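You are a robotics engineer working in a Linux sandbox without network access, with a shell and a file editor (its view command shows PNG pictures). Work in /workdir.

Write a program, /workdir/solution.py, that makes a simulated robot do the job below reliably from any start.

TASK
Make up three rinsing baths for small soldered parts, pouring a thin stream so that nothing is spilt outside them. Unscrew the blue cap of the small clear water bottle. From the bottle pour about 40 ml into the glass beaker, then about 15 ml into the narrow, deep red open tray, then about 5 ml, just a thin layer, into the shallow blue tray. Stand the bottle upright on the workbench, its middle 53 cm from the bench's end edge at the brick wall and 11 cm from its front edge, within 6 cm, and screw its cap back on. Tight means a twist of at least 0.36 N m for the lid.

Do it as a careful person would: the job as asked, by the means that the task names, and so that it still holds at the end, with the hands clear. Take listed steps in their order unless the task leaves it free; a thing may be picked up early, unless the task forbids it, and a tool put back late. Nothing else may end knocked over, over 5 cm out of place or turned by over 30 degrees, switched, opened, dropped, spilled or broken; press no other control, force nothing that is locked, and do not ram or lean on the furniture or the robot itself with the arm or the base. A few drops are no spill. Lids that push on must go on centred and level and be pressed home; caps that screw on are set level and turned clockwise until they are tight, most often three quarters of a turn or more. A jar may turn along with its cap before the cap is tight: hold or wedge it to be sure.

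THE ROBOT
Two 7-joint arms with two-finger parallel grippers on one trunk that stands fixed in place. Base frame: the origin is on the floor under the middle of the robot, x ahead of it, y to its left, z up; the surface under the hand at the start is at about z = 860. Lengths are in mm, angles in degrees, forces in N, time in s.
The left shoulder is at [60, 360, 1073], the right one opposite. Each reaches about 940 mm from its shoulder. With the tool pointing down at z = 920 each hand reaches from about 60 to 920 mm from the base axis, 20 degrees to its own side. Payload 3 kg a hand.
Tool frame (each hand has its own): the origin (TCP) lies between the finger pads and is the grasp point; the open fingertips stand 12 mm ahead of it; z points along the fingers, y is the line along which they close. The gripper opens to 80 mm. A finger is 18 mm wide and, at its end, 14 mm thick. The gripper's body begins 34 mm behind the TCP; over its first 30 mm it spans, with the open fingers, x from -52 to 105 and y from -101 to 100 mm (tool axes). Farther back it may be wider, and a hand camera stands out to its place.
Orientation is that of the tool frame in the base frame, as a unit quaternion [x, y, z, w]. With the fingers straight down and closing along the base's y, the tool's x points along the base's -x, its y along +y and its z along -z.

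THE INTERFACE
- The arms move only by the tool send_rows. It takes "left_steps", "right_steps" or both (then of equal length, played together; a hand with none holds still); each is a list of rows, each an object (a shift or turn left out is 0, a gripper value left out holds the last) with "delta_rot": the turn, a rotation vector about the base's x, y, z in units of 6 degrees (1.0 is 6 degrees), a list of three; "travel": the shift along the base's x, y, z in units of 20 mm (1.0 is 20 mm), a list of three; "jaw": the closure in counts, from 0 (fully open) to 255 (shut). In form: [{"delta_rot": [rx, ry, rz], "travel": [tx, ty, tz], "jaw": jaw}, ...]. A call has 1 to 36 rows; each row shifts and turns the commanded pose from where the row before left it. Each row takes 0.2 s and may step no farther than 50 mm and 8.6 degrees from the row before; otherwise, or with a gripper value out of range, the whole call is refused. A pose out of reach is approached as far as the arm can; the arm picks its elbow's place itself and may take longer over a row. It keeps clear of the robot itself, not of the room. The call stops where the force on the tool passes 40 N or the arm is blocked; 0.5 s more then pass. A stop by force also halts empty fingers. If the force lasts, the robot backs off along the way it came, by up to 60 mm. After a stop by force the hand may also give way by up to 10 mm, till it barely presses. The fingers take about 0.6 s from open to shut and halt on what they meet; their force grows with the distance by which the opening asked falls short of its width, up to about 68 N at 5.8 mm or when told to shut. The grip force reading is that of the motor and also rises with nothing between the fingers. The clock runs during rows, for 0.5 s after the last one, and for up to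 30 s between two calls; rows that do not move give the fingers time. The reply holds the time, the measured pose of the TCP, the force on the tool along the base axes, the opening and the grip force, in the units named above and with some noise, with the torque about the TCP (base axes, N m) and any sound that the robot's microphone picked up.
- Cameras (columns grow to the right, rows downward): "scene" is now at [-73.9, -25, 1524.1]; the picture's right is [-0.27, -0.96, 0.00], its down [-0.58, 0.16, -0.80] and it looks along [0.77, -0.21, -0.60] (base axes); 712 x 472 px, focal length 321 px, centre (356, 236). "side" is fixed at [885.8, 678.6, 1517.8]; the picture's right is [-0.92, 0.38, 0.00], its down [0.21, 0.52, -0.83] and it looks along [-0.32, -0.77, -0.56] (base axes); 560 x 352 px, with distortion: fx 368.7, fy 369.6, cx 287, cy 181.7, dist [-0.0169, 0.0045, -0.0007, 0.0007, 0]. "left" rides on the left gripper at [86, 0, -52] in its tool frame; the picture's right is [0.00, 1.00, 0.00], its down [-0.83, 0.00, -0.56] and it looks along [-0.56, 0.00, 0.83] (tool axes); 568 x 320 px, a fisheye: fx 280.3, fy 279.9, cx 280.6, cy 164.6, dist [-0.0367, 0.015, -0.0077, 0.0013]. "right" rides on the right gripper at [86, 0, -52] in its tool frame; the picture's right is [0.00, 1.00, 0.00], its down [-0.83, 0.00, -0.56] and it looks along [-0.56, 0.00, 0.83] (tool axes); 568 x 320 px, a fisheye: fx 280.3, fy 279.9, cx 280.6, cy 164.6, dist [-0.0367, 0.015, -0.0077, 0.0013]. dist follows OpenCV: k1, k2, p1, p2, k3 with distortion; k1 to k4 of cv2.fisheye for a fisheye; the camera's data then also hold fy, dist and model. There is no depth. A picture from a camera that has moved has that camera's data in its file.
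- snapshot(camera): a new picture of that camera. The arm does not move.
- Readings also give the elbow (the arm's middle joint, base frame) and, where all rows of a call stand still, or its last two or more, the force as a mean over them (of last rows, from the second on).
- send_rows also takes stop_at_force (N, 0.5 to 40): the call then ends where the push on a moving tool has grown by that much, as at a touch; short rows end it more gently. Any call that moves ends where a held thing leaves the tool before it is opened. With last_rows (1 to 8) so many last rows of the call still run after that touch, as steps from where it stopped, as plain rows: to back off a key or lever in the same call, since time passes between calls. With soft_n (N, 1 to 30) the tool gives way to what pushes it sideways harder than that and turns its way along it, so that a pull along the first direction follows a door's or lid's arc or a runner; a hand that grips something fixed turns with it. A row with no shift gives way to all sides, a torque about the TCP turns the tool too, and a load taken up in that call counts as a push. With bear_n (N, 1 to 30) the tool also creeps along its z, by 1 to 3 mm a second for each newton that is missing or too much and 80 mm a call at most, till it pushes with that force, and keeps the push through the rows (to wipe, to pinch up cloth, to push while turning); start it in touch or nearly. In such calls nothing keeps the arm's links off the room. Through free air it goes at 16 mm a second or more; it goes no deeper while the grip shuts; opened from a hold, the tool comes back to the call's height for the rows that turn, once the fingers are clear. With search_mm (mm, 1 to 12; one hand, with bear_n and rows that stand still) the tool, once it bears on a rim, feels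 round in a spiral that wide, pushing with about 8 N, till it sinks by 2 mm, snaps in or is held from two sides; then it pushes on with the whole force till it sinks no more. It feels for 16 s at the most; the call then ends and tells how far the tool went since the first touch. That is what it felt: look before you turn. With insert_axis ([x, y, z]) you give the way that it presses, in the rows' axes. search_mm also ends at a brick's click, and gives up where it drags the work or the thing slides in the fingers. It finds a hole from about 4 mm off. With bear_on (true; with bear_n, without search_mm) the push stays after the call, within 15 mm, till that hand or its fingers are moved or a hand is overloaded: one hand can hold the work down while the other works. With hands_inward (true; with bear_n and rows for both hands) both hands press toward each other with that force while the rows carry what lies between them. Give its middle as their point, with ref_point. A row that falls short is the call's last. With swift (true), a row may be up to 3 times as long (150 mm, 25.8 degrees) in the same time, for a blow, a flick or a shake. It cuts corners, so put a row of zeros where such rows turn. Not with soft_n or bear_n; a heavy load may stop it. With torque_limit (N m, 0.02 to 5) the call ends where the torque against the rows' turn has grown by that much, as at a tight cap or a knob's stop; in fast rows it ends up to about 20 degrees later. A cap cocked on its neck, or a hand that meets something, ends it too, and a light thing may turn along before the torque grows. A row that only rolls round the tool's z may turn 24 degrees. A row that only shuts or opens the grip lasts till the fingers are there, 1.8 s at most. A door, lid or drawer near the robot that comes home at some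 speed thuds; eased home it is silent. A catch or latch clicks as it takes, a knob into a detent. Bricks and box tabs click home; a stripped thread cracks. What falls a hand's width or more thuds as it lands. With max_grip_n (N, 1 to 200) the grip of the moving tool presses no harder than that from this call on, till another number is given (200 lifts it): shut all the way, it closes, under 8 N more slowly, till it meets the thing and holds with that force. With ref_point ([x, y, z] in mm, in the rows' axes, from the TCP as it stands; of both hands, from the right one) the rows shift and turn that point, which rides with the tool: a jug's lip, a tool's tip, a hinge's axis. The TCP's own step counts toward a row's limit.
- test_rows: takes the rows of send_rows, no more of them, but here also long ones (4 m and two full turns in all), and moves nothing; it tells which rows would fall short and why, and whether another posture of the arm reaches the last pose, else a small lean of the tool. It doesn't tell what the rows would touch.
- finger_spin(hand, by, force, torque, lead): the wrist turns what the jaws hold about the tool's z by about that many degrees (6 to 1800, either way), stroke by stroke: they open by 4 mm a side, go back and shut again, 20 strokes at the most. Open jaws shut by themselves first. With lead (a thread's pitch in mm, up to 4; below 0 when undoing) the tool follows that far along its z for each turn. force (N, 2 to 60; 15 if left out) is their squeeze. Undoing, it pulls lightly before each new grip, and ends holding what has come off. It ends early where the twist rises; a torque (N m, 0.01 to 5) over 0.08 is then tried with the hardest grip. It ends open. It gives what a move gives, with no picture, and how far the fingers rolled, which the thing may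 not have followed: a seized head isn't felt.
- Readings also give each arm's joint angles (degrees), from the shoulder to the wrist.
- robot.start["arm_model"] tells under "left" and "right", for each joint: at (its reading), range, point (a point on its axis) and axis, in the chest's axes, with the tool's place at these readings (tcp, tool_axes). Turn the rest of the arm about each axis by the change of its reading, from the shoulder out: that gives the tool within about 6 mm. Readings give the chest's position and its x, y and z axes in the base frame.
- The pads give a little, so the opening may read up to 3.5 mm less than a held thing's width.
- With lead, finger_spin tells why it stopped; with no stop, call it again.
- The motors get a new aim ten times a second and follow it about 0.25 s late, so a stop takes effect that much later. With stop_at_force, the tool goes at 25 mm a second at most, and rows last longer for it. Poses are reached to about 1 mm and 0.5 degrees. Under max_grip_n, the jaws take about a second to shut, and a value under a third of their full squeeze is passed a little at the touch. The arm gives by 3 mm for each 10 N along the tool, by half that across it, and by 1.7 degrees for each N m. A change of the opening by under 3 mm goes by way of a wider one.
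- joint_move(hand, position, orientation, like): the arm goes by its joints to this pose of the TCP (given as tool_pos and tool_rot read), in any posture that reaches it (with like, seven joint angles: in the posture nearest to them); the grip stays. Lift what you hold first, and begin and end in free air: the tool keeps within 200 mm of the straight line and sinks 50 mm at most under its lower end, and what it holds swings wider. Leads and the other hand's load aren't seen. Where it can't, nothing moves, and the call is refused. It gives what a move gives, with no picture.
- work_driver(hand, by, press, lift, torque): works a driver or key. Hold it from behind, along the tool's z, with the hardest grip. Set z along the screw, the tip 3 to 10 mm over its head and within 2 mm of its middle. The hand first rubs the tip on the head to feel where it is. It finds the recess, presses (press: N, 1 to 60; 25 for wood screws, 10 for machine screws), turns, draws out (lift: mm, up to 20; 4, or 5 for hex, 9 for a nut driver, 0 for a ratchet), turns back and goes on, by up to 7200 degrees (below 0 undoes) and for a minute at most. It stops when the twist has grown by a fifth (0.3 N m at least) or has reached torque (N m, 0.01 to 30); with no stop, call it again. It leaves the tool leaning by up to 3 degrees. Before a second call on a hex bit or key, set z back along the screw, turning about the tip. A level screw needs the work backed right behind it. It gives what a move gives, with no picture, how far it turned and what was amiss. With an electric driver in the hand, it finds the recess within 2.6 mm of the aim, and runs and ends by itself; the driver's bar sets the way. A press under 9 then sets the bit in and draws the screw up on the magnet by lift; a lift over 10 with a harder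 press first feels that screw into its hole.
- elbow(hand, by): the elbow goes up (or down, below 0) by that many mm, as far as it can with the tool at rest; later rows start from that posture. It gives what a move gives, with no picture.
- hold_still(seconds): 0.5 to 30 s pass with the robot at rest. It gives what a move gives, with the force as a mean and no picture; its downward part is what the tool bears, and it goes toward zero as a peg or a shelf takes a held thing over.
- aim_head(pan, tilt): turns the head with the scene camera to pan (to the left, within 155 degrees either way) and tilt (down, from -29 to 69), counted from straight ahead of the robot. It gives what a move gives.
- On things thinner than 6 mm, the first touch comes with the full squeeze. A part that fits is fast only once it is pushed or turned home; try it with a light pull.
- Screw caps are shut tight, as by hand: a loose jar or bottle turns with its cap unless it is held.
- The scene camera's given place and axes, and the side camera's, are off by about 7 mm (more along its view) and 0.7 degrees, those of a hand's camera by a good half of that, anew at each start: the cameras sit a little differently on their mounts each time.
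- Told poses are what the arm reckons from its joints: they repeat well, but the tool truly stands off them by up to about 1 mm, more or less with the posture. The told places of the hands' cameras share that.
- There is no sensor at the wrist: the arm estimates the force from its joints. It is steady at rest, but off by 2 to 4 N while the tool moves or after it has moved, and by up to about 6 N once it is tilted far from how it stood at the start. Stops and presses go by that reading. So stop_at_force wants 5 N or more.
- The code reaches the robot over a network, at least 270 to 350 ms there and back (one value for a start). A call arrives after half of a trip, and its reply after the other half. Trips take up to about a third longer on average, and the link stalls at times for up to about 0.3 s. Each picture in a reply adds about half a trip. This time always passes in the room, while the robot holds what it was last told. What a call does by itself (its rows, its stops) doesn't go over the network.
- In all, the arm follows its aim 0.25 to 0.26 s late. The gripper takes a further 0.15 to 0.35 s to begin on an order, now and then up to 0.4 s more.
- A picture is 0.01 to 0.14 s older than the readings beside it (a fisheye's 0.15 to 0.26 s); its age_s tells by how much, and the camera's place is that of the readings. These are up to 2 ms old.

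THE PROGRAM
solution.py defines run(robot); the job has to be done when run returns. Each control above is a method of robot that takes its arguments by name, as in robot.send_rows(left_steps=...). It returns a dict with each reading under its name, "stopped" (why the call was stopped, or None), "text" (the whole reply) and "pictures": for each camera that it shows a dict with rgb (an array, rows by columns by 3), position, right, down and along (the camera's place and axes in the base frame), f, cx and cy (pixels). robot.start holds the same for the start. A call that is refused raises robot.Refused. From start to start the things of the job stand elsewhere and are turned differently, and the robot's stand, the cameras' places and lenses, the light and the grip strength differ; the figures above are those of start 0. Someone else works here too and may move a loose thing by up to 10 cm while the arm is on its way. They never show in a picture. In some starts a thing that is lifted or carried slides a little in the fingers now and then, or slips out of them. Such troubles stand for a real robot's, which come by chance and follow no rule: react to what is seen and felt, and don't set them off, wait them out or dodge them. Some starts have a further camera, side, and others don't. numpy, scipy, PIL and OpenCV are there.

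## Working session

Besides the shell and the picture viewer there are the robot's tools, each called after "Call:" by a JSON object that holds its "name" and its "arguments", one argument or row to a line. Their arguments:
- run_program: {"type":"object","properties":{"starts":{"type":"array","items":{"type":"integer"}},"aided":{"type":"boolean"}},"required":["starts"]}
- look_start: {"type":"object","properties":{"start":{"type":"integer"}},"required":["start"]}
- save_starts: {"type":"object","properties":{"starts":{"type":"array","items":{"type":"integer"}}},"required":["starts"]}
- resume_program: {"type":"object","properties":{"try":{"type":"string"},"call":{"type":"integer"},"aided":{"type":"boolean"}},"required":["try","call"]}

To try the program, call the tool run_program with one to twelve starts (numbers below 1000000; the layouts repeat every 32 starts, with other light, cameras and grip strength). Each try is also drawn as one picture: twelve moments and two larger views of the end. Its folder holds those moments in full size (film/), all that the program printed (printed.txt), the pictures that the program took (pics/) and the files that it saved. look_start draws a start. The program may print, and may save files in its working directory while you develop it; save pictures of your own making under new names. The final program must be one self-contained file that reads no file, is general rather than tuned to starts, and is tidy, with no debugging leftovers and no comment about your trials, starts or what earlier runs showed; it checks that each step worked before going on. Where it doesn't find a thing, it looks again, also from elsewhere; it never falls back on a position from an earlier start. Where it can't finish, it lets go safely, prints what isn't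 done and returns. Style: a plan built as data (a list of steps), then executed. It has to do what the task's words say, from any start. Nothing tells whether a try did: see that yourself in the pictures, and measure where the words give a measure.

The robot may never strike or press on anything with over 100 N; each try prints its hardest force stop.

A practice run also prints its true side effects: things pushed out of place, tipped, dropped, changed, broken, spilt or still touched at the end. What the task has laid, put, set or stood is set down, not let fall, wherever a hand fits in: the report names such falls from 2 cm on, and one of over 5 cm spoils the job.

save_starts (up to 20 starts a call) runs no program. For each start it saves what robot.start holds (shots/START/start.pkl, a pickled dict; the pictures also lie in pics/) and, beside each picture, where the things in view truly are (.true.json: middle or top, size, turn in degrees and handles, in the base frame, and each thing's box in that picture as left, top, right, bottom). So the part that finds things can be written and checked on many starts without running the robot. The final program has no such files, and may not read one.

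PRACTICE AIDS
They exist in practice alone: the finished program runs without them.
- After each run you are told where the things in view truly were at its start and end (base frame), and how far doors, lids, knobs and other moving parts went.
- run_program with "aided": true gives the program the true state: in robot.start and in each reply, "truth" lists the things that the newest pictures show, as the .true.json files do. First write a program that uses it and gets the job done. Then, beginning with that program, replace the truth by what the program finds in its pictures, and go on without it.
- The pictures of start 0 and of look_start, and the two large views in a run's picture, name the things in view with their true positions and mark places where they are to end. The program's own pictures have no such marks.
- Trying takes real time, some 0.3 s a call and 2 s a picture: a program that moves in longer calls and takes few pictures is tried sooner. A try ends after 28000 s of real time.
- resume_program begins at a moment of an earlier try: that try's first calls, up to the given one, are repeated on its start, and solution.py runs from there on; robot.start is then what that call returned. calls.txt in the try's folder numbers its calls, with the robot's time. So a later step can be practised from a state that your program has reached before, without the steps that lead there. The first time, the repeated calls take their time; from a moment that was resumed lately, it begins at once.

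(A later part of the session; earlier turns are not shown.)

View /workdir/v/a.png

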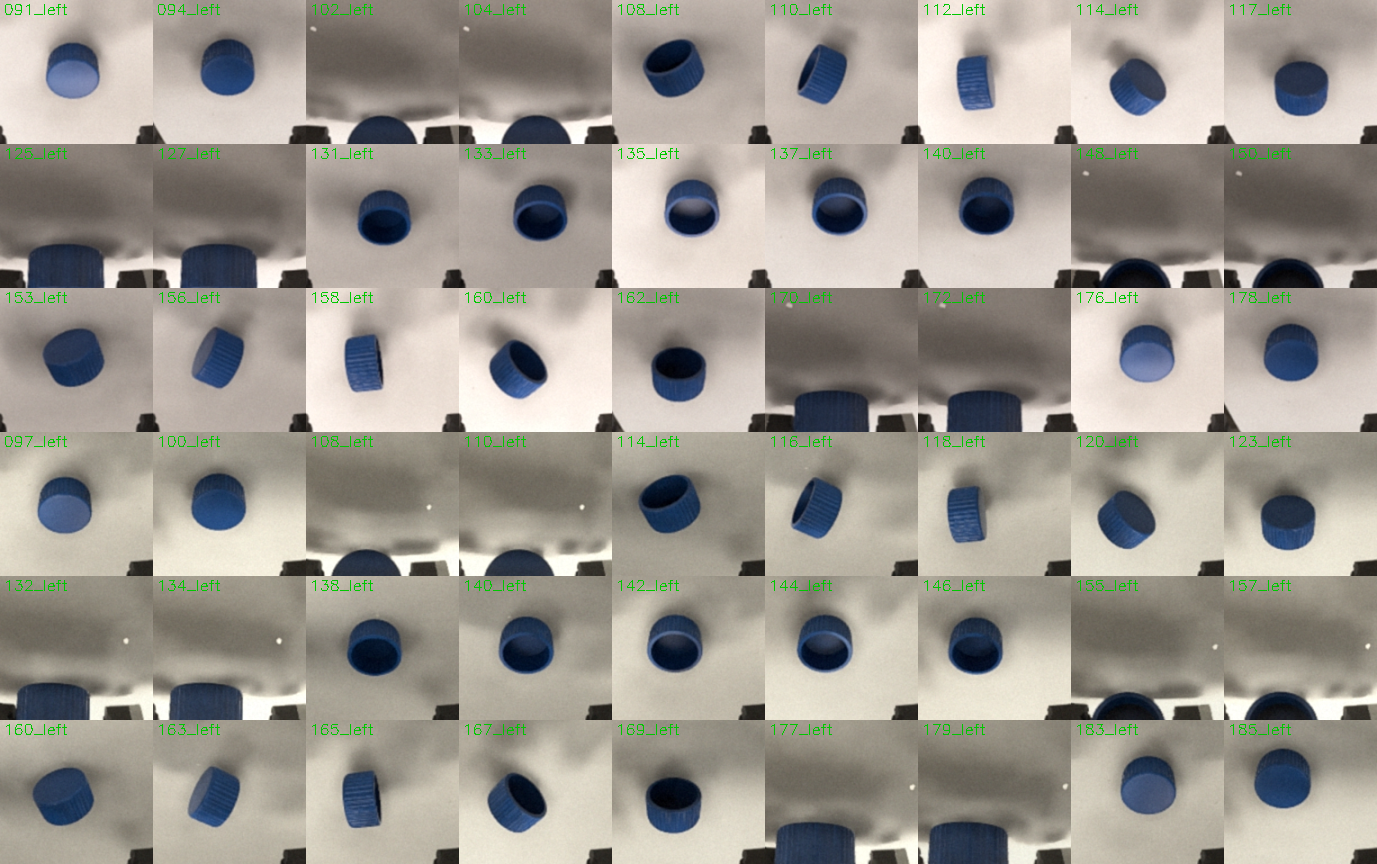

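```bash
cd /workdir && wc -l src/*.py && cat src/p1_core.py
```

```text
  307 src/p1_core.py
  487 src/p2_vision.py
  232 src/p3_plan.py
  670 src/p4_job.py
 1696 total
"""Makes up three rinsing baths from a small water bottle, with two arms and their hand cameras.

One hand holds the bottle on the bench while the other works the cap. Each bath is poured in short,
thin streams, and what has gone into it is read off the water's level in the upright bottle.
The steps are listed in PLAN, at the end.
"""
import contextlib
import copy
import math
from collections import Counter, namedtuple
from functools import cached_property

import cv2
import numpy as np
from scipy import ndimage
from scipy.optimize import least_squares
from scipy.spatial.transform import Rotation, Slerp

# ---------------------------------------------------------------- geometry (mm, degrees)

BENCH_Z = 860.0
UP = np.array([0.0, 0.0, 1.0])
LEVEL = np.array([[0.0, 0, 1], [0, -1, 0], [1, 0, 0]])   # fingers ahead, camera on top


class Failed(Exception):
    """A step cannot be finished."""


def unit(v):
    v = np.asarray(v, float)
    return v / np.linalg.norm(v, axis=-1, keepdims=True)


def turn(axis, degrees):
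    return Rotation.from_rotvec(unit(axis) * degrees, degrees=True).as_matrix()


def yaw(degrees):
    return turn(UP, degrees)


def pitch(degrees):
    return turn([0, 1, 0], degrees)


def heading(v):
    return math.degrees(math.atan2(v[1], v[0]))


def wrap(degrees, period=360.0):
    return (degrees + period / 2) % period - period / 2


def on_bench(xy, height=0.0):
    return np.array([xy[0], xy[1], BENCH_Z + height])


def rotation_between(a, b):
    return Rotation.from_matrix(b @ a.T).as_rotvec(degrees=True)


def circle(radius, z=0.0, n=48):
    a = np.linspace(0, 2 * np.pi, n, endpoint=False)
    return np.stack([radius * np.cos(a), radius * np.sin(a), np.full(n, float(z))], -1)


def drum(radius, bottom, top, n=48):
    return np.vstack([circle(radius, bottom, n), circle(radius, top, n)])


def grid(*axes):
    return np.stack(np.meshgrid(*axes, indexing="ij"), -1)


class Pose:
    """Where the tool is and how it is turned: by heading, tilt and roll from LEVEL.

    Tilt 90 points the fingers down. The heading is not wrapped, so it also tells which way
    round the wrist has to go."""

    def __init__(self, place, heading, tilt, roll=0.0):
        self.place = np.asarray(place, float)
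        self.angles = np.array([heading, tilt, roll], float)

    @cached_property
    def rot(self):
        return Rotation.from_euler("ZYZ", self.angles, degrees=True).as_matrix() @ LEVEL

    @property
    def height(self):
        return self.place[2] - BENCH_Z

    def shifted(self, by):
        return Pose(self.place + by, *self.angles)

    def backed(self, mm):
        return self.shifted(-mm * self.rot[:, 2])

    def at_height(self, height):
        return Pose(on_bench(self.place, height), *self.angles)

    def raised_to(self, height):
        return self.at_height(max(height, self.height))

    def turned(self, degrees):
        return Pose(self.place, *(self.angles + (degrees, 0, 0)))

    def carry(self, points):
        """Points of the tool frame in the base frame."""
        return self.place + points @ self.rot.T

    def steps_to(self, other, degrees, mm=np.inf):
        count = math.ceil(max(np.abs(other.angles - self.angles).max() / degrees,
                              np.linalg.norm(other.place - self.place) / mm, 1e-6))
        return [Pose(self.place + s * (other.place - self.place),
                     *(self.angles + s * (other.angles - self.angles)))
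                for s in np.arange(1, count + 1) / count]


def in_steps(poses, degrees, mm=np.inf):
    """The poses after the first, with more of them where they are far apart."""
    return [step for a, b in zip(poses, poses[1:]) for step in a.steps_to(b, degrees, mm)]


def resample(frames, mm, degrees):
    """Frames (place, rot) along a path, at most mm and degrees apart, in pieces of one call each."""
    places = np.array([place for place, _ in frames], float)
    turns = Rotation.from_matrix([rot for _, rot in frames])
    steps = np.maximum(np.linalg.norm(np.diff(places, axis=0), axis=1) / mm,
                       np.degrees((turns[1:] * turns[:-1].inv()).magnitude()) / degrees)
    along = np.r_[0.0, np.cumsum(steps + 1e-6)]
    between = Slerp(along, turns)
    count = math.ceil(along[-1] / 32)
    length = along[-1] / count
    rows = np.arange(math.ceil(length) + (2 if length > 1 else 0))
    speed = np.minimum(1.0, np.minimum(rows + 1, len(rows) - rows) / 3)
    pieces = []
    for k in range(count):
        s = np.minimum((k + np.cumsum(speed) / speed.sum()) * length, along[-1])
        xyz = np.stack([np.interp(s, along, c) for c in places.T], -1)
        pieces.append(list(zip(xyz, between(s).as_matrix())))
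    return pieces


# ---------------------------------------------------------------- the robot

class Link:
    """The robot's controls, and the newest value of each reading."""

    def __init__(self, robot):
        self.robot = robot
        self.now = dict(robot.start)

    def call(self, control, **arguments):
        try:
            reply = getattr(self.robot, control)(**arguments)
        except self.robot.Refused as refusal:
            raise Failed(f"{control} was refused: {refusal}") from refusal
        self.now.update(reply)
        return reply

    def wait(self, seconds):
        self.call("hold_still", seconds=seconds)


class Arm:
    """One arm: its readings, its moves and its camera."""

    def __init__(self, link, name):
        self.link, self.name = link, name
        self.side = 1 if name == "left" else -1
        self.shoulder = np.array(link.now["chest position"]) + link.now["arm_model"][name]["point"][0]
        self.rest = Pose((430, 460 * self.side, 1230), 90 * self.side, 90)
        self.aside = Pose((600, 500 * self.side, 1130), 46 * self.side, 0)    # with the bottle in the hand
        self.aim = self.frame                                  # what the rows start from
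        self.at = Pose(self.aim[0], 180 * self.side, 90)       # what the plans start from
        self.mount = np.zeros(4)

    def reading(self, what):
        return np.array(self.link.now[f"{self.name}_{what}"], float)

    @property
    def frame(self):
        return self.reading("tool_pos"), Rotation.from_quat(self.reading("tool_rot")).as_matrix()

    @property
    def height(self):
        return self.frame[0][2] - BENCH_Z

    @property
    def tilt(self):
        return math.degrees(math.acos(np.clip(self.frame[1][2, 0], -1, 1)))

    @property
    def opening(self):
        return float(self.reading("grip_width"))

    def holds(self, width):
        return abs(self.opening - width) < 3

    def bearing(self, point):
        return heading(np.asarray(point)[:2] - self.shoulder[:2])

    def slack(self, pose):
        """About how many mm of reach the arm has left in this pose."""
        wrist = pose.backed(210).place - self.shoulder
        return 715 + 90 * np.linalg.norm(np.cross(unit(wrist), pose.rot[:, 2])) - np.linalg.norm(wrist)

    def route(self, poses, degrees):
        """The way through these poses in small steps, drawn in wherever it would swing out of reach."""
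        steps = []
        for start, end in zip((self.at,) + poses, poses):
            wanted = min(25, self.slack(start), self.slack(end))
            for step in start.steps_to(end, degrees):
                inward = -yaw(self.bearing(step.place))[:, 0]
                steps.append(step.shifted(1.1 * max(wanted - self.slack(step), 0) * inward))
        return steps

    def rows(self, frames):
        return [{"travel": ((b[0] - a[0]) / 20).tolist(),
                 "delta_rot": (rotation_between(a[1], b[1]) / 6).tolist()}
                for a, b in zip([self.aim] + frames, frames)]

    def can_follow(self, *poses):
        rows = self.rows([(p.place, p.rot) for p in self.route(poses, 20)])
        reply = self.link.call("test_rows", **{f"{self.name}_steps": rows})
        return not any("fall short" in key for key in reply)

    def send(self, frames, opening=None, **options):
        """One call through these frames, the jaws going first. Returns why it stopped, or None."""
        rows = self.rows(frames)
        if opening is not None:
            rows.insert(0, {"jaw": int(round(255 * (1 - opening / 80)))})
        stopped = self.link.call("send_rows", **{f"{self.name}_steps": rows}, **options)["stopped"]
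        if stopped or "bear_n" in options:
            self.aim = self.frame
        elif frames:
            self.aim = frames[-1]
            if not self.is_near(self.aim, 12, 5):
                self.aim, stopped = self.frame, "it fell short"
        return stopped

    def follow(self, *poses, mm=45.0, degrees=8.0, opening=None, **options):
        """Goes along a path. Returns why it was stopped, or None."""
        path = self.route(poses, 5)
        for piece in resample([self.aim] + [(p.place, p.rot) for p in path], mm, degrees):
            stopped = self.send(piece, opening, **options)
            opening = None
            if stopped:
                self.take_stock(*path)
                return stopped
        self.at = poses[-1]
        return None

    def take_stock(self, *path):
        """Goes on from where the tool has got to."""
        place, rot = self.aim = self.frame
        nearest = min((self.at,) + path, key=lambda p: np.linalg.norm(p.rot - rot))
        self.at = Pose(place, *nearest.angles).turned(rotation_between(nearest.rot, rot)[2])

    def is_near(self, frame, mm, degrees):
        place, rot = self.frame
        off, turned = place - frame[0], rotation_between(rot, frame[1])
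        return np.linalg.norm(off) < mm and np.linalg.norm(turned) < degrees

    def go(self, *poses, **options):
        """Goes along a path through free air, and has to arrive."""
        stopped = self.follow(*poses, **options)
        if stopped:
            raise Failed(f"the {self.name} arm was stopped on its way: {stopped}")
        if not self.is_near(self.aim, 1.5, 0.6):
            self.aim = self.frame

    def settle(self, pose, mm=1.0, degrees=0.5):
        """Comes closely to a pose that is near."""
        self.at = pose
        for _ in range(3):
            if self.is_near((pose.place, pose.rot), mm, degrees):
                return
            place, rot = self.frame
            self.aim = (pose.place + 0.75 * (place - pose.place), rot)
            self.go(pose, mm=8, degrees=3)

    def square_up(self):
        """Turns the upper arm back where it has crept round, the tool staying at its place in free air."""
        joints = self.reading("joint angles")
        if abs(joints[2]) > 20:
            like = joints + joints[2] * np.array([1, 0, -1, 0, 0, 0, 0])
            place, rot = self.aim
            with contextlib.suppress(Failed):
                self.link.call("joint_move", hand=self.name, like=like.tolist(), position=place.tolist(),
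                               orientation=Rotation.from_matrix(rot).as_quat().tolist())

    def lower(self, mm, force=6.0):
        """Goes down till something bears, by so many mm at most. Tells whether it did."""
        return bool(self.follow(self.at.shifted(-mm * UP), mm=3, stop_at_force=force))

    def open(self, opening=80.0):
        self.send([], opening)

    def grip(self, force):
        self.send([], 0.0, max_grip_n=force)
        return self.opening

    def look(self):
        return View(self.link.call("snapshot", camera=self.name)["pictures"][self.name], self.mount)
```

```bash
cd /workdir && cat src/p2_vision.py
```

```text
# ---------------------------------------------------------------- pictures

CAMERA_PLACE = np.array([86.3, 0.0, -52.3])      # in the tool frame
CAMERA_AXES = np.array([[0, 1, 0], [-0.82686, 0, -0.56241], [-0.56241, 0, 0.82686]])


class View:
    """A picture from a hand's fisheye camera, and where that camera and its tool stood."""

    def __init__(self, picture, mount=(0.0, 0.0, 0.0, 0.0)):
        self.picture = picture
        told = np.array([picture["right"], picture["down"], picture["along"]], float)
        self.place = np.array(picture["position"], float) + np.asarray(mount[:3]) @ told
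        self.axes = turn(UP, mount[3]) @ told
        rot = Rotation.from_matrix(told.T @ CAMERA_AXES).as_matrix()
        self.tool = (picture["position"] - rot @ CAMERA_PLACE, rot)
        self.focal = np.array([picture["f"], picture["fy"]], float)
        self.centre = np.array([picture["cx"], picture["cy"]], float)
        self.lens = np.r_[np.array(picture["dist"][:4])[::-1], 1.0]
        self.size = np.array(picture["rgb"].shape[1::-1])
        self.hidden = np.zeros(self.size[::-1], np.uint8)

    @cached_property
    def rgb(self):
        """The picture, with the colour cast of its bright parts taken out."""
        rgb = self.picture["rgb"].astype(np.float32)
        top = rgb.max(-1)
        pale = (top > 0.5 * np.percentile(top, 90)) & (top < 250) & (rgb.min(-1) > 0.72 * top)
        if pale.sum() < 500:
            return rgb
        cast = np.median(rgb[pale] / top[pale, None], axis=0)
        return rgb * (cast.mean() / cast).astype(np.float32)

    @cached_property
    def light(self):
        return np.log(self.picture["rgb"].astype(np.float32).mean(-1) + 10)

    def tint(self, colour, blur=0.6):
        """How red or blue each pixel is, whatever its brightness: 0 for grey."""
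        rgb = cv2.GaussianBlur(self.rgb, (0, 0), blur)
        return excess(rgb, colour) / (rgb.sum(-1) + 40)

    def pixels(self, points):
        seen = (np.asarray(points, float) - self.place) @ self.axes.T
        off = np.hypot(seen[..., 0], seen[..., 1]) + 1e-9
        angle = np.arctan2(off, seen[..., 2])
        scale = angle * np.polyval(self.lens, np.minimum(angle, 1.2) ** 2) / off
        return seen[..., :2] * scale[..., None] * self.focal + self.centre

    def rays(self, pixels):
        flat = (np.asarray(pixels, float) - self.centre) / self.focal
        off = np.linalg.norm(flat, axis=-1, keepdims=True) + 1e-9
        angle = off
        for _ in range(6):
            angle = off / np.polyval(self.lens, angle ** 2)
        return np.concatenate([flat * np.sin(angle) / off, np.cos(angle)], -1) @ self.axes

    def meet(self, ray, height):
        """Where a ray from the camera is this high over the bench."""
        return self.place + ray * (BENCH_Z + height - self.place[2]) / ray[2]

    def holds(self, pixels, margin=2):
        inside = ((pixels >= margin) & (pixels < self.size - 1 - margin)).all(-1)
        inside &= np.linalg.norm((pixels - self.centre) / self.focal, axis=-1) < 1.0
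        return inside & (sample(self.hidden, pixels) == 0)

    def outline(self, points):
        return cv2.convexHull(self.pixels(points).astype(np.float32))[:, 0]

    def without(self, *bodies):
        """The same view, less what these convex bodies (points in the tool frame) cover."""
        view, (place, rot) = copy.copy(self), self.tool
        view.hidden = self.hidden.copy()
        for body in bodies:
            cv2.fillConvexPoly(view.hidden, self.outline(place + body @ rot.T).round().astype(np.int32), 1)
        return view

    def sample(self, image, points):
        return sample(image, self.pixels(points))


def sample(image, pixels):
    values = ndimage.map_coordinates(image, pixels.reshape(-1, 2).T[::-1], order=1, mode="nearest")
    return values.reshape(pixels.shape[:-1])


def peak(values):
    """The place of the greatest value, to a fraction of a step."""
    i = int(np.clip(np.argmax(values), 1, len(values) - 2))
    before, here, after = values[i - 1:i + 2]
    return i + float(np.clip(0.5 * (after - before) / max(2 * here - before - after, 1e-9), -1, 1))


# ---------------------------------------------------------------- a hand's camera on its mount

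PAD_HALF, PAD_TIP, PAD_ROOT, PAD_THICK = 9.0, 10.2, -4.5, 9.0


def pad_edges(opening):
    """Points on the outline of the two dark finger pads, and their outward ways (tool frame)."""
    points, outward = [], []
    for side in (-1, 1):
        inner, outer = side * opening / 2, side * (opening / 2 + PAD_THICK)
        for s in np.linspace(0.2, 0.8, 7):
            y, z = inner + s * (outer - inner), PAD_ROOT + s * (PAD_TIP - PAD_ROOT)
            points += [(PAD_HALF, y, PAD_TIP), (-PAD_HALF, y, PAD_ROOT), (PAD_HALF, outer, z)]
            outward += [(0, 0, 1), (0, 0, -1), (0, side, 0)]
    return np.array(points), np.array(outward, float)


def find_mount(pictures, opening=80.0):
    """How the camera sits off its told place (shift and roll), from the pads in its pictures, or None."""
    told = View(pictures[-1])
    place, rot = told.tool
    light = cv2.GaussianBlur(np.max([View(picture).light for picture in pictures], axis=0), (0, 0), 0.8)
    points, outward = pad_edges(opening)
    points, outward = place + points @ rot.T, outward @ rot.T

    def outline(mount):
        view = View(pictures[-1], mount)
        at = view.pixels(points)
        return at, unit(view.pixels(points + outward) - at)

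    best, out = (-np.inf, None), outline(np.zeros(4))[1]
    for depth in np.arange(-21, 22, 1.5):
        shifts = grid(np.arange(-17, 17.1, 0.5), np.arange(-17, 17.1, 0.5), [depth]).reshape(-1, 3)
        at = told.pixels(points - (shifts @ told.axes)[:, None])
        inside, outside = sample(light, at - 2 * out), sample(light, at + 2 * out)
        score = np.clip(outside - inside, -0.3, 0.5).mean(1) - inside[:, 2::3].mean(1) / 6
        best = max(best, (score.max(), shifts[score.argmax()]), key=lambda item: item[0])
    mount = np.r_[best[1], 0]
    offsets = np.arange(-3, 3.1, 0.5)
    for _ in range(3):
        at, out = outline(mount)
        seen = at[:, 1] < len(light) - 4
        across = sample(np.exp(light), at[:, None] + offsets[:, None] * out[:, None])
        edge = at + out * np.array([[offsets[0] + 0.5 * peak(np.gradient(a))] for a in across])
        fit = least_squares(lambda m: np.r_[((outline(m)[0] - edge) * out).sum(1) * seen, 2 * m[3]], mount,
                            loss="soft_l1", f_scale=0.4)
        mount = fit.x
    worst_edge = np.median(np.abs(fit.fun[:-1]).reshape(2, -1, 3), axis=1).max()
    return mount if worst_edge < 0.9 else None


# ---------------------------------------------------------------- the bench

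class Bench:
    """The bench top's frame: depth from its front edge, and distance from its end at the wall."""

    def __init__(self, corner, angle):
        self.corner, self.angle = np.asarray(corner, float), angle
        self.axes = yaw(angle)[:2, :2]

    def point(self, local, height=0.0):
        xy = self.corner + np.asarray(local, float) @ self.axes.T
        return np.concatenate([xy, np.full(xy.shape[:-1] + (1,), BENCH_Z + height)], -1)

    def local(self, points):
        return (np.asarray(points, float)[..., :2] - self.corner) @ self.axes


def edge_points(view, lines):
    """Where each line of points first passes from the dark beyond the bench on to its white top."""
    pixels = view.pixels(lines)
    grey = sample(view.rgb.min(-1), pixels)
    seen = view.holds(pixels)
    white = np.percentile(grey[seen], 85) if seen.any() else 255
    found = []
    for line, values, ok in zip(lines, grey, seen):
        run = np.convolve((values > 0.62 * white) & ok, np.ones(20), "valid") == 20
        i = int(run.argmax())
        if run.any() and i > 16 and ok[i - 16] and values[i - 16:i - 8].min() < 0.55 * white:
            top = np.median(values[i + 8:i + 20])
            found.append(line[i + int(np.argmax(values[i:] > 0.87 * top)) - 1, :2])
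    return np.reshape(found, (-1, 2))


def front_edge(view):
    """Slope and offset (x against y) of the bench's front edge, or None."""
    lines = Bench((0, 0), 0).point(grid(np.arange(-500, 600, 15), np.arange(350, 900, 2))[..., ::-1])
    x, y = edge_points(view, lines).T
    if len(x) < 20:
        return None
    fit = least_squares(lambda p: p[0] * y + p[1] - x, (0.0, np.median(x)), loss="cauchy",
                        f_scale=2, x_scale=(0.01, 1))
    return fit.x if (np.abs(fit.fun) < 5).sum() >= 20 else None


def end_edge(view, bench):
    """How far along the front edge the bench ends, or None."""
    lines = bench.point(grid(np.arange(130, 400, 8), np.arange(-850, -100, 2)))
    ends = bench.local(edge_points(view, lines))[:, 1]
    agree = np.abs(ends[:, None] - ends) < 6
    if len(ends) == 0 or agree.sum(1).max() < 10:
        return None
    return float(np.median(ends[agree[agree.sum(1).argmax()]]))


def find_bench(views):
    lines = [line for line in map(front_edge, views) if line is not None]
    if not lines:
        return None
    slope, offset = np.mean(lines, axis=0)
    bench = Bench((offset, 0), -math.degrees(math.atan(slope)))
    ends = [end for end in (end_edge(view, bench) for view in views) if end is not None]
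    if not ends:
        return None
    end = np.mean([end for end in ends if end < min(ends) + 25])
    return Bench(bench.point((0, end))[:2], bench.angle)


# ---------------------------------------------------------------- the things

def block(length, width, height):
    return np.array([(x * length / 2, y * width / 2, z * height)
                     for x in (-1, 1) for y in (-1, 1) for z in (0, 1)])


RING_Z, LIP_Z, CAP_Z = 131.3, 148.0, 135.0      # over the bottle's foot
BEAKER_RADIUS, BEAKER_HEIGHT = 35.0, 95.0
RING_CORE, RING_TUBE, INNER_RADIUS = 13.65, 1.0, 26.5
RING = drum(RING_CORE + RING_TUBE, -0.7, 0.7)
CAP = np.vstack([drum(15.2, 1.0, 15.0), drum(14.4, 0.0, 16.0)])

Shape = namedtuple("Shape", "colour points turns")
SHAPES = {
    "red tray": Shape("red", block(50, 34, 20), True),
    "blue tray": Shape("blue", block(60, 50, 8), True),
    "capped bottle": Shape("blue", np.vstack([CAP + CAP_Z * UP, RING + RING_Z * UP]), False),
    "open bottle": Shape("blue", RING + RING_Z * UP, False),
    "cap": Shape("blue", CAP, False),
}
Sighting = namedtuple("Sighting", "xy angle doubt")


class Patch:
    """A coloured patch in a picture, held as how far its outline reaches in each direction."""

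    ways = circle(1.0, n=36)[:, :2]

    def __init__(self, view, outline):
        self.view = view
        self.whole = bool(view.holds(outline).all())
        rays = view.rays(outline)
        self.ray = unit(rays.mean(0))
        sideways = unit(np.cross(self.ray, view.axes[1]))
        self.axes = np.array([sideways, np.cross(self.ray, sideways), self.ray])
        self.reach = self.support(view.place + rays)

    def support(self, points):
        seen = (points - self.view.place) @ self.axes.T
        return ((seen[:, :2] / np.maximum(seen[:, 2:], 1e-3)) @ self.ways.T).max(0)

    def facing(self, direction, degrees):
        """Which of the directions lie within so many degrees of this one in space."""
        return self.ways @ unit(self.axes[:2] @ direction) > math.cos(math.radians(degrees))

    def misfit(self, points):
        """By how many pixels a body's outline differs from the patch's, in each direction."""
        return (self.support(points) - self.reach) * self.view.focal[0]


def excess(rgb, colour):
    """By how much red or blue outweighs the other colours."""
    r, g, b = np.moveaxis(rgb, -1, 0)
    return b - r if colour == "blue" else r - np.maximum(g, b)


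def patches(view, colour):
    rgb = cv2.GaussianBlur(view.rgb, (0, 0), 0.6)
    labels, _ = ndimage.label(view.tint(colour) > 0.09)
    for i, box in enumerate(ndimage.find_objects(labels), 1):
        box = tuple(slice(max(s.start - 4, 0), s.stop + 4) for s in box)
        mine = labels[box] == i
        if mine.sum() < 40:
            continue
        amount = excess(rgb[box], colour)
        full = ndimage.maximum_filter(np.where(mine, amount, 0), 7)
        share = np.where(ndimage.binary_dilation(mine, iterations=3), amount / (full + 1e-9), 0)
        fine = cv2.resize(share, None, fx=4, fy=4, interpolation=cv2.INTER_LINEAR)
        dots = cv2.findNonZero((fine > 0.5).astype(np.uint8))
        yield Patch(view, (cv2.convexHull(dots)[:, 0] - 1.5) / 4 + (box[1].start, box[0].start))


def fit_shape(patch, name):
    """Where the thing stands if this patch is its outline, or None if it cannot be."""
    shape, view = SHAPES[name], patch.view
    height = shape.points[:, 2].mean()
    if not patch.whole or patch.ray[2] > -0.15:
        return None
    start = view.meet(patch.ray, height)
    pixel = np.linalg.norm(start - view.place) / view.focal[0]
    used = patch.facing(-UP, 115) if name == "open bottle" else slice(None)

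    def misfit(p):
        return patch.misfit(shape.points @ yaw(p[2]).T + on_bench(p[:2]))[used] + p[3]

    if abs(misfit((*start[:2], 0, 0)).mean()) * pixel > 8:
        return None
    fits = [least_squares(misfit, (*start[:2], angle, 0), loss="soft_l1", f_scale=0.7)
            for angle in ((0, 45, 90, 135) if shape.turns else (0,))]
    fit = min(fits, key=lambda f: f.cost)
    rough, swollen = np.sqrt(np.mean(fit.fun ** 2)) * pixel, abs(fit.x[3] + 1.3) * pixel
    if rough > 0.6 + 0.5 * pixel or swollen > 1.2 + 1.3 * pixel:
        return None
    middle = on_bench(fit.x[:2], height) + circle(4.0)
    if name == "open bottle" and np.median(view.sample(view.tint(shape.colour), middle)) > 0.06:
        return None
    return Sighting(fit.x[:2], wrap(fit.x[2], 180), (pixel + rough) / -patch.ray[2])


def rim_share(view, centre):
    """How much of the beaker's rim shows as a thin dark line, if that is its centre."""
    rings = centre + (BEAKER_RADIUS + np.arange(-4.5, 4.6, 0.5))[:, None, None] * circle(1.0, n=72)
    light = ndimage.gaussian_filter1d(view.sample(view.light, rings), 0.7, axis=1, mode="wrap")
    dark = np.minimum(light[:3].mean(0), light[-3:].mean(0)) - light[7:12].min(0) > 0.04
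    return (dark & view.holds(view.pixels(rings[9]))).mean()


def find_beaker(view, bench, zone):
    """The beaker's thin dark rim, as the best circle of its size at its height."""
    reach = int(BEAKER_RADIUS) + 8
    local = grid(np.arange(zone[0] - reach, zone[1] + reach), np.arange(zone[2] - reach, zone[3] + reach))
    pixels = view.pixels(bench.point(local, BEAKER_HEIGHT))
    seen = view.holds(pixels).astype(np.float32)
    light = sample(view.light, pixels)
    uu, vv, uv = (ndimage.gaussian_filter(light, 1.5, order) for order in ((2, 0), (0, 2), (1, 1)))
    weight = seen / (np.sqrt(uu ** 2 + vv ** 2 + 2 * uv ** 2) + 0.004)
    du, dv = np.moveaxis(grid(np.arange(-reach, reach + 1.0), np.arange(-reach, reach + 1.0)), -1, 0)
    radius = np.hypot(du, dv) + 1e-9
    rim = np.exp(-0.5 * ((radius - BEAKER_RADIUS) / 0.9) ** 2)
    rim = rim / rim.sum() / radius ** 2
    score = sum(cv2.filter2D((part * weight).astype(np.float32), -1, (rim * way).astype(np.float32))
                for part, way in ((uu, du * du), (vv, dv * dv), (uv, 2 * du * dv)))
    score = score[reach:-reach, reach:-reach]
    tops = sorted(np.argwhere(score == ndimage.maximum_filter(score, 15)), key=lambda top: -score[tuple(top)])
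    centres = [bench.point((zone[0] + i, zone[2] + j), BEAKER_HEIGHT) for i, j in tops[:5]]
    share, centre = max(((rim_share(view, centre), centre) for centre in centres), key=lambda item: item[0])
    way = centre - view.place
    if share < 0.62:
        return None
    return Sighting(centre[:2], 0.0, way @ way / view.focal[0] / -way[2] / share ** 2)


def find_thing(view, name, bench, zone, known=None):
    """The best sighting of a thing within a zone (depth from, to; distance from, to), or None.

    One at the thing's known place goes before any other."""
    if name == "beaker":
        return find_beaker(view, bench, zone)
    found = []
    for form in ("capped bottle", "open bottle") if name == "bottle" else (name,):
        for patch in patches(view, SHAPES[form].colour):
            depth, distance = bench.local(view.meet(patch.ray, SHAPES[form].points[:, 2].mean()))
            if zone[0] <= depth <= zone[1] and zone[2] <= distance <= zone[3]:
                found.append(fit_shape(patch, form))
    found = list(filter(None, found))
    in_place = [sighting for sighting in found if known and np.linalg.norm(sighting.xy - known.xy) < 15]
    return min(in_place or found, key=lambda sighting: sighting.doubt, default=None)


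def shows_bath(view, name, sighting, ring):
    """Whether a bath is at its place, as seen through the neck of the bottle (ring: tool frame)."""
    if name == "beaker":
        centres = sighting.xy + grid(np.arange(-4, 5, 2), np.arange(-4, 5, 2)).reshape(-1, 2)
        return max(rim_share(view, on_bench(xy, BEAKER_HEIGHT)) for xy in centres) > 0.43
    shape, middle = SHAPES[name], on_bench(sighting.xy)
    corners = view.outline(middle + shape.points @ yaw(sighting.angle).T)
    sides = np.roll(corners, -1, axis=0) - corners
    edge = np.vstack([corner + np.outer(np.arange(3, length - 3, 4) / length, side)
                      for corner, side, length in zip(corners, sides, np.linalg.norm(sides, axis=1))])
    outward = unit(np.gradient(edge, axis=0))[:, ::-1] * (1, -1)
    hoop = ring + circle(RING_CORE) @ LEVEL
    view = view.without(*(point + 2.0 * np.vstack([np.eye(3), -np.eye(3)]) for point in hoop))
    shifts = grid(np.arange(-90, 91, 3), np.arange(-90, 91, 3)).reshape(-1, 1, 2)
    inside, outside = edge - 3 * outward + shifts, edge + 4 * outward + shifts
    tint = view.tint(shape.colour, 1.5)
    steps = np.clip((sample(tint, inside) - sample(tint, outside)) / 0.02, -1, 1)
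    score = (steps * (view.holds(inside) & view.holds(outside))).mean(1)
    pixel = np.linalg.norm(middle - view.place) / view.focal[0]
    in_place = np.linalg.norm(shifts[:, 0], axis=1) * pixel < 7
    return score[in_place].max() > max(score.max() - 0.08, 0.35)


def find_ring(view, near, axis, spread, standing=False):
    """Where the blue ring on the bottle's neck is, within spread of near, or None.

    The ring of a standing bottle is looked for at the height of near alone."""
    toward = unit(np.cross(np.cross(axis, view.place - near), axis))
    radial = Rotation.from_rotvec(np.outer(np.linspace(-72, 72, 25), axis), degrees=True).apply(toward)
    pixel = np.linalg.norm(near - view.place) / view.focal[0]
    across = np.arange(-spread, spread + pixel, min(2 * pixel, 0.7)) / pixel
    if standing:
        ways, shifts = np.eye(3)[:2], grid(across, [0.0])
        depths = np.outer(across * pixel, toward)
    else:
        ways, shifts = np.eye(3), grid(across, across)
        count = 2 * math.ceil(spread / (60 * pixel ** 2)) + 1
        depths = np.outer(np.linspace(-spread, spread, count), unit(near - view.place))
    shifts = shifts.reshape(-1, 1, 2)

    def outline(offset, beyond=0.0):
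        core = near + offset + RING_CORE * radial
        outward = unit(np.cross(core - view.place, np.cross(axis, radial)))
        return view.pixels(core + (RING_TUBE + beyond) * outward)

    tint = view.tint("blue", 1.0)
    best = (-np.inf, None)
    for depth in depths:
        inside, *outside = (sample(tint, outline(depth, beyond) + shifts)
                            for beyond in (-0.7, 0.5 + 1.5 * pixel, 3.0, 4.5))
        score = np.clip(inside - np.maximum(np.max(outside, axis=0), 0), -0.1, 0.2).mean(1)
        best = max(best, (score.max(), outline(depth) + shifts[score.argmax()]), key=lambda item: item[0])
    if best[0] < 0.04:
        return None
    fit = least_squares(lambda p: (outline(p @ ways) - best[1]).ravel(), np.zeros(len(ways)))
    offsets = np.arange(-3, 3.1, 0.25)
    channels = cv2.split(cv2.GaussianBlur(view.rgb, (0, 0), 0.7))
    for _ in range(3):
        at = outline(fit.x @ ways)
        out = unit(outline(fit.x @ ways, 1.0) - at)
        colours = np.array([sample(c, at[:, None] + offsets[:, None] * out[:, None]) for c in channels])
        steep = np.linalg.norm(ndimage.gaussian_filter1d(colours, 2, order=1, mode="nearest"), axis=0)
        steep *= np.gradient(colours[2] - colours[0], axis=1) < 0
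        edge = at + out * np.array([[offsets[0] + 0.25 * peak(row)] for row in steep])
        fit = least_squares(lambda p: ((outline(p @ ways) - edge) * out).sum(1), fit.x,
                            loss="cauchy", f_scale=0.3)
    sharp = np.median(np.abs(fit.fun)) < (0.9 if standing and best[0] > 0.1 else 0.45)
    return near + fit.x @ ways if sharp else None


def find_neck(view, xy, spread=13.0):
    """The standing bottle near xy, by its ring alone, or None."""
    near = on_bench(xy, RING_Z)
    way = near - view.place
    if unit(way)[2] > -0.2 or not view.holds(view.pixels(near), 20):
        return None
    ring = find_ring(view, near, UP, spread, standing=True)
    return None if ring is None else Sighting(ring[:2], 0.0, way @ way / view.focal[0] / -way[2])


def shows_cap(view, ring, over):
    """Whether the held bottle's cap is seen so many mm over its ring (tool frame)."""
    place, rot = view.tool
    spots = circle(14.8, over) @ LEVEL
    spots = ring + spots[spots[:, 2] < -12]
    return np.median(view.sample(view.tint("blue"), place + spots @ rot.T)) > 0.12


def cap_pixels(view):
    """Which pixels the cap between the fingers covers."""
    place, rot = view.tool
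    pixels = grid(*map(np.arange, view.size)).swapaxes(0, 1)
    near = np.linalg.norm(pixels - view.pixels(place + 7 * rot[:, 2]), axis=-1) < 48
    return ndimage.binary_erosion(near & (view.tint("blue") > 0.12))


def find_level(view, ring, axis, lowest, highest):
    """How high the water stands in the held bottle, from its edge on the far wall, or None.

    The edge is told by the water's green tinge, and then placed by its step in brightness."""
    away = unit(np.cross(np.cross(axis, ring - view.place), axis))
    angles = np.radians(np.arange(-50, 51))
    around = Rotation.from_rotvec(np.outer(angles, axis)).apply(away)
    wall = ring + INNER_RADIUS * (around - np.outer(around[:, 2] / axis[2], axis))

    def unrolled(image, heights, slant=0.0):
        below_ring = heights[:, None] + slant * np.sin(angles) - RING_Z
        return view.sample(image, wall + below_ring[..., None] * axis)

    heights = np.arange(lowest - 3, highest + 3, 0.2)
    green = unrolled(np.log((view.rgb[..., 1] + 10) / (view.rgb[..., 0] + 10)), heights)
    steps = -ndimage.gaussian_filter(green, (4, 2), order=(1, 0))
    coloured = np.abs(ndimage.gaussian_filter(green, 2) - np.median(green)) > 0.2
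    steps[ndimage.maximum_filter(coloured, (25, 9))] = 0
    middle = np.sort(steps[15:-15], axis=1)[:, 15:-25].mean(1)
    if middle.max() < 0.0012 or middle.argmax() in (0, len(middle) - 1):
        return None
    rough = heights[15] + 0.2 * peak(middle)
    heights, grey, profiles = rough + np.arange(-4, 4.1, 0.2), view.rgb.mean(-1), []
    for slant in np.arange(-3, 3.1, 0.25):
        steps = ndimage.gaussian_filter(unrolled(grey, heights, slant), 2, order=(1, 0))[11:-11]
        profiles.append((steps / (np.abs(steps).max(0) + 0.3)).mean(1))
    sharpest = max(profiles, key=np.max)
    return heights[11] + 0.2 * peak(sharpest) if sharpest.max() > 0.4 else rough
```

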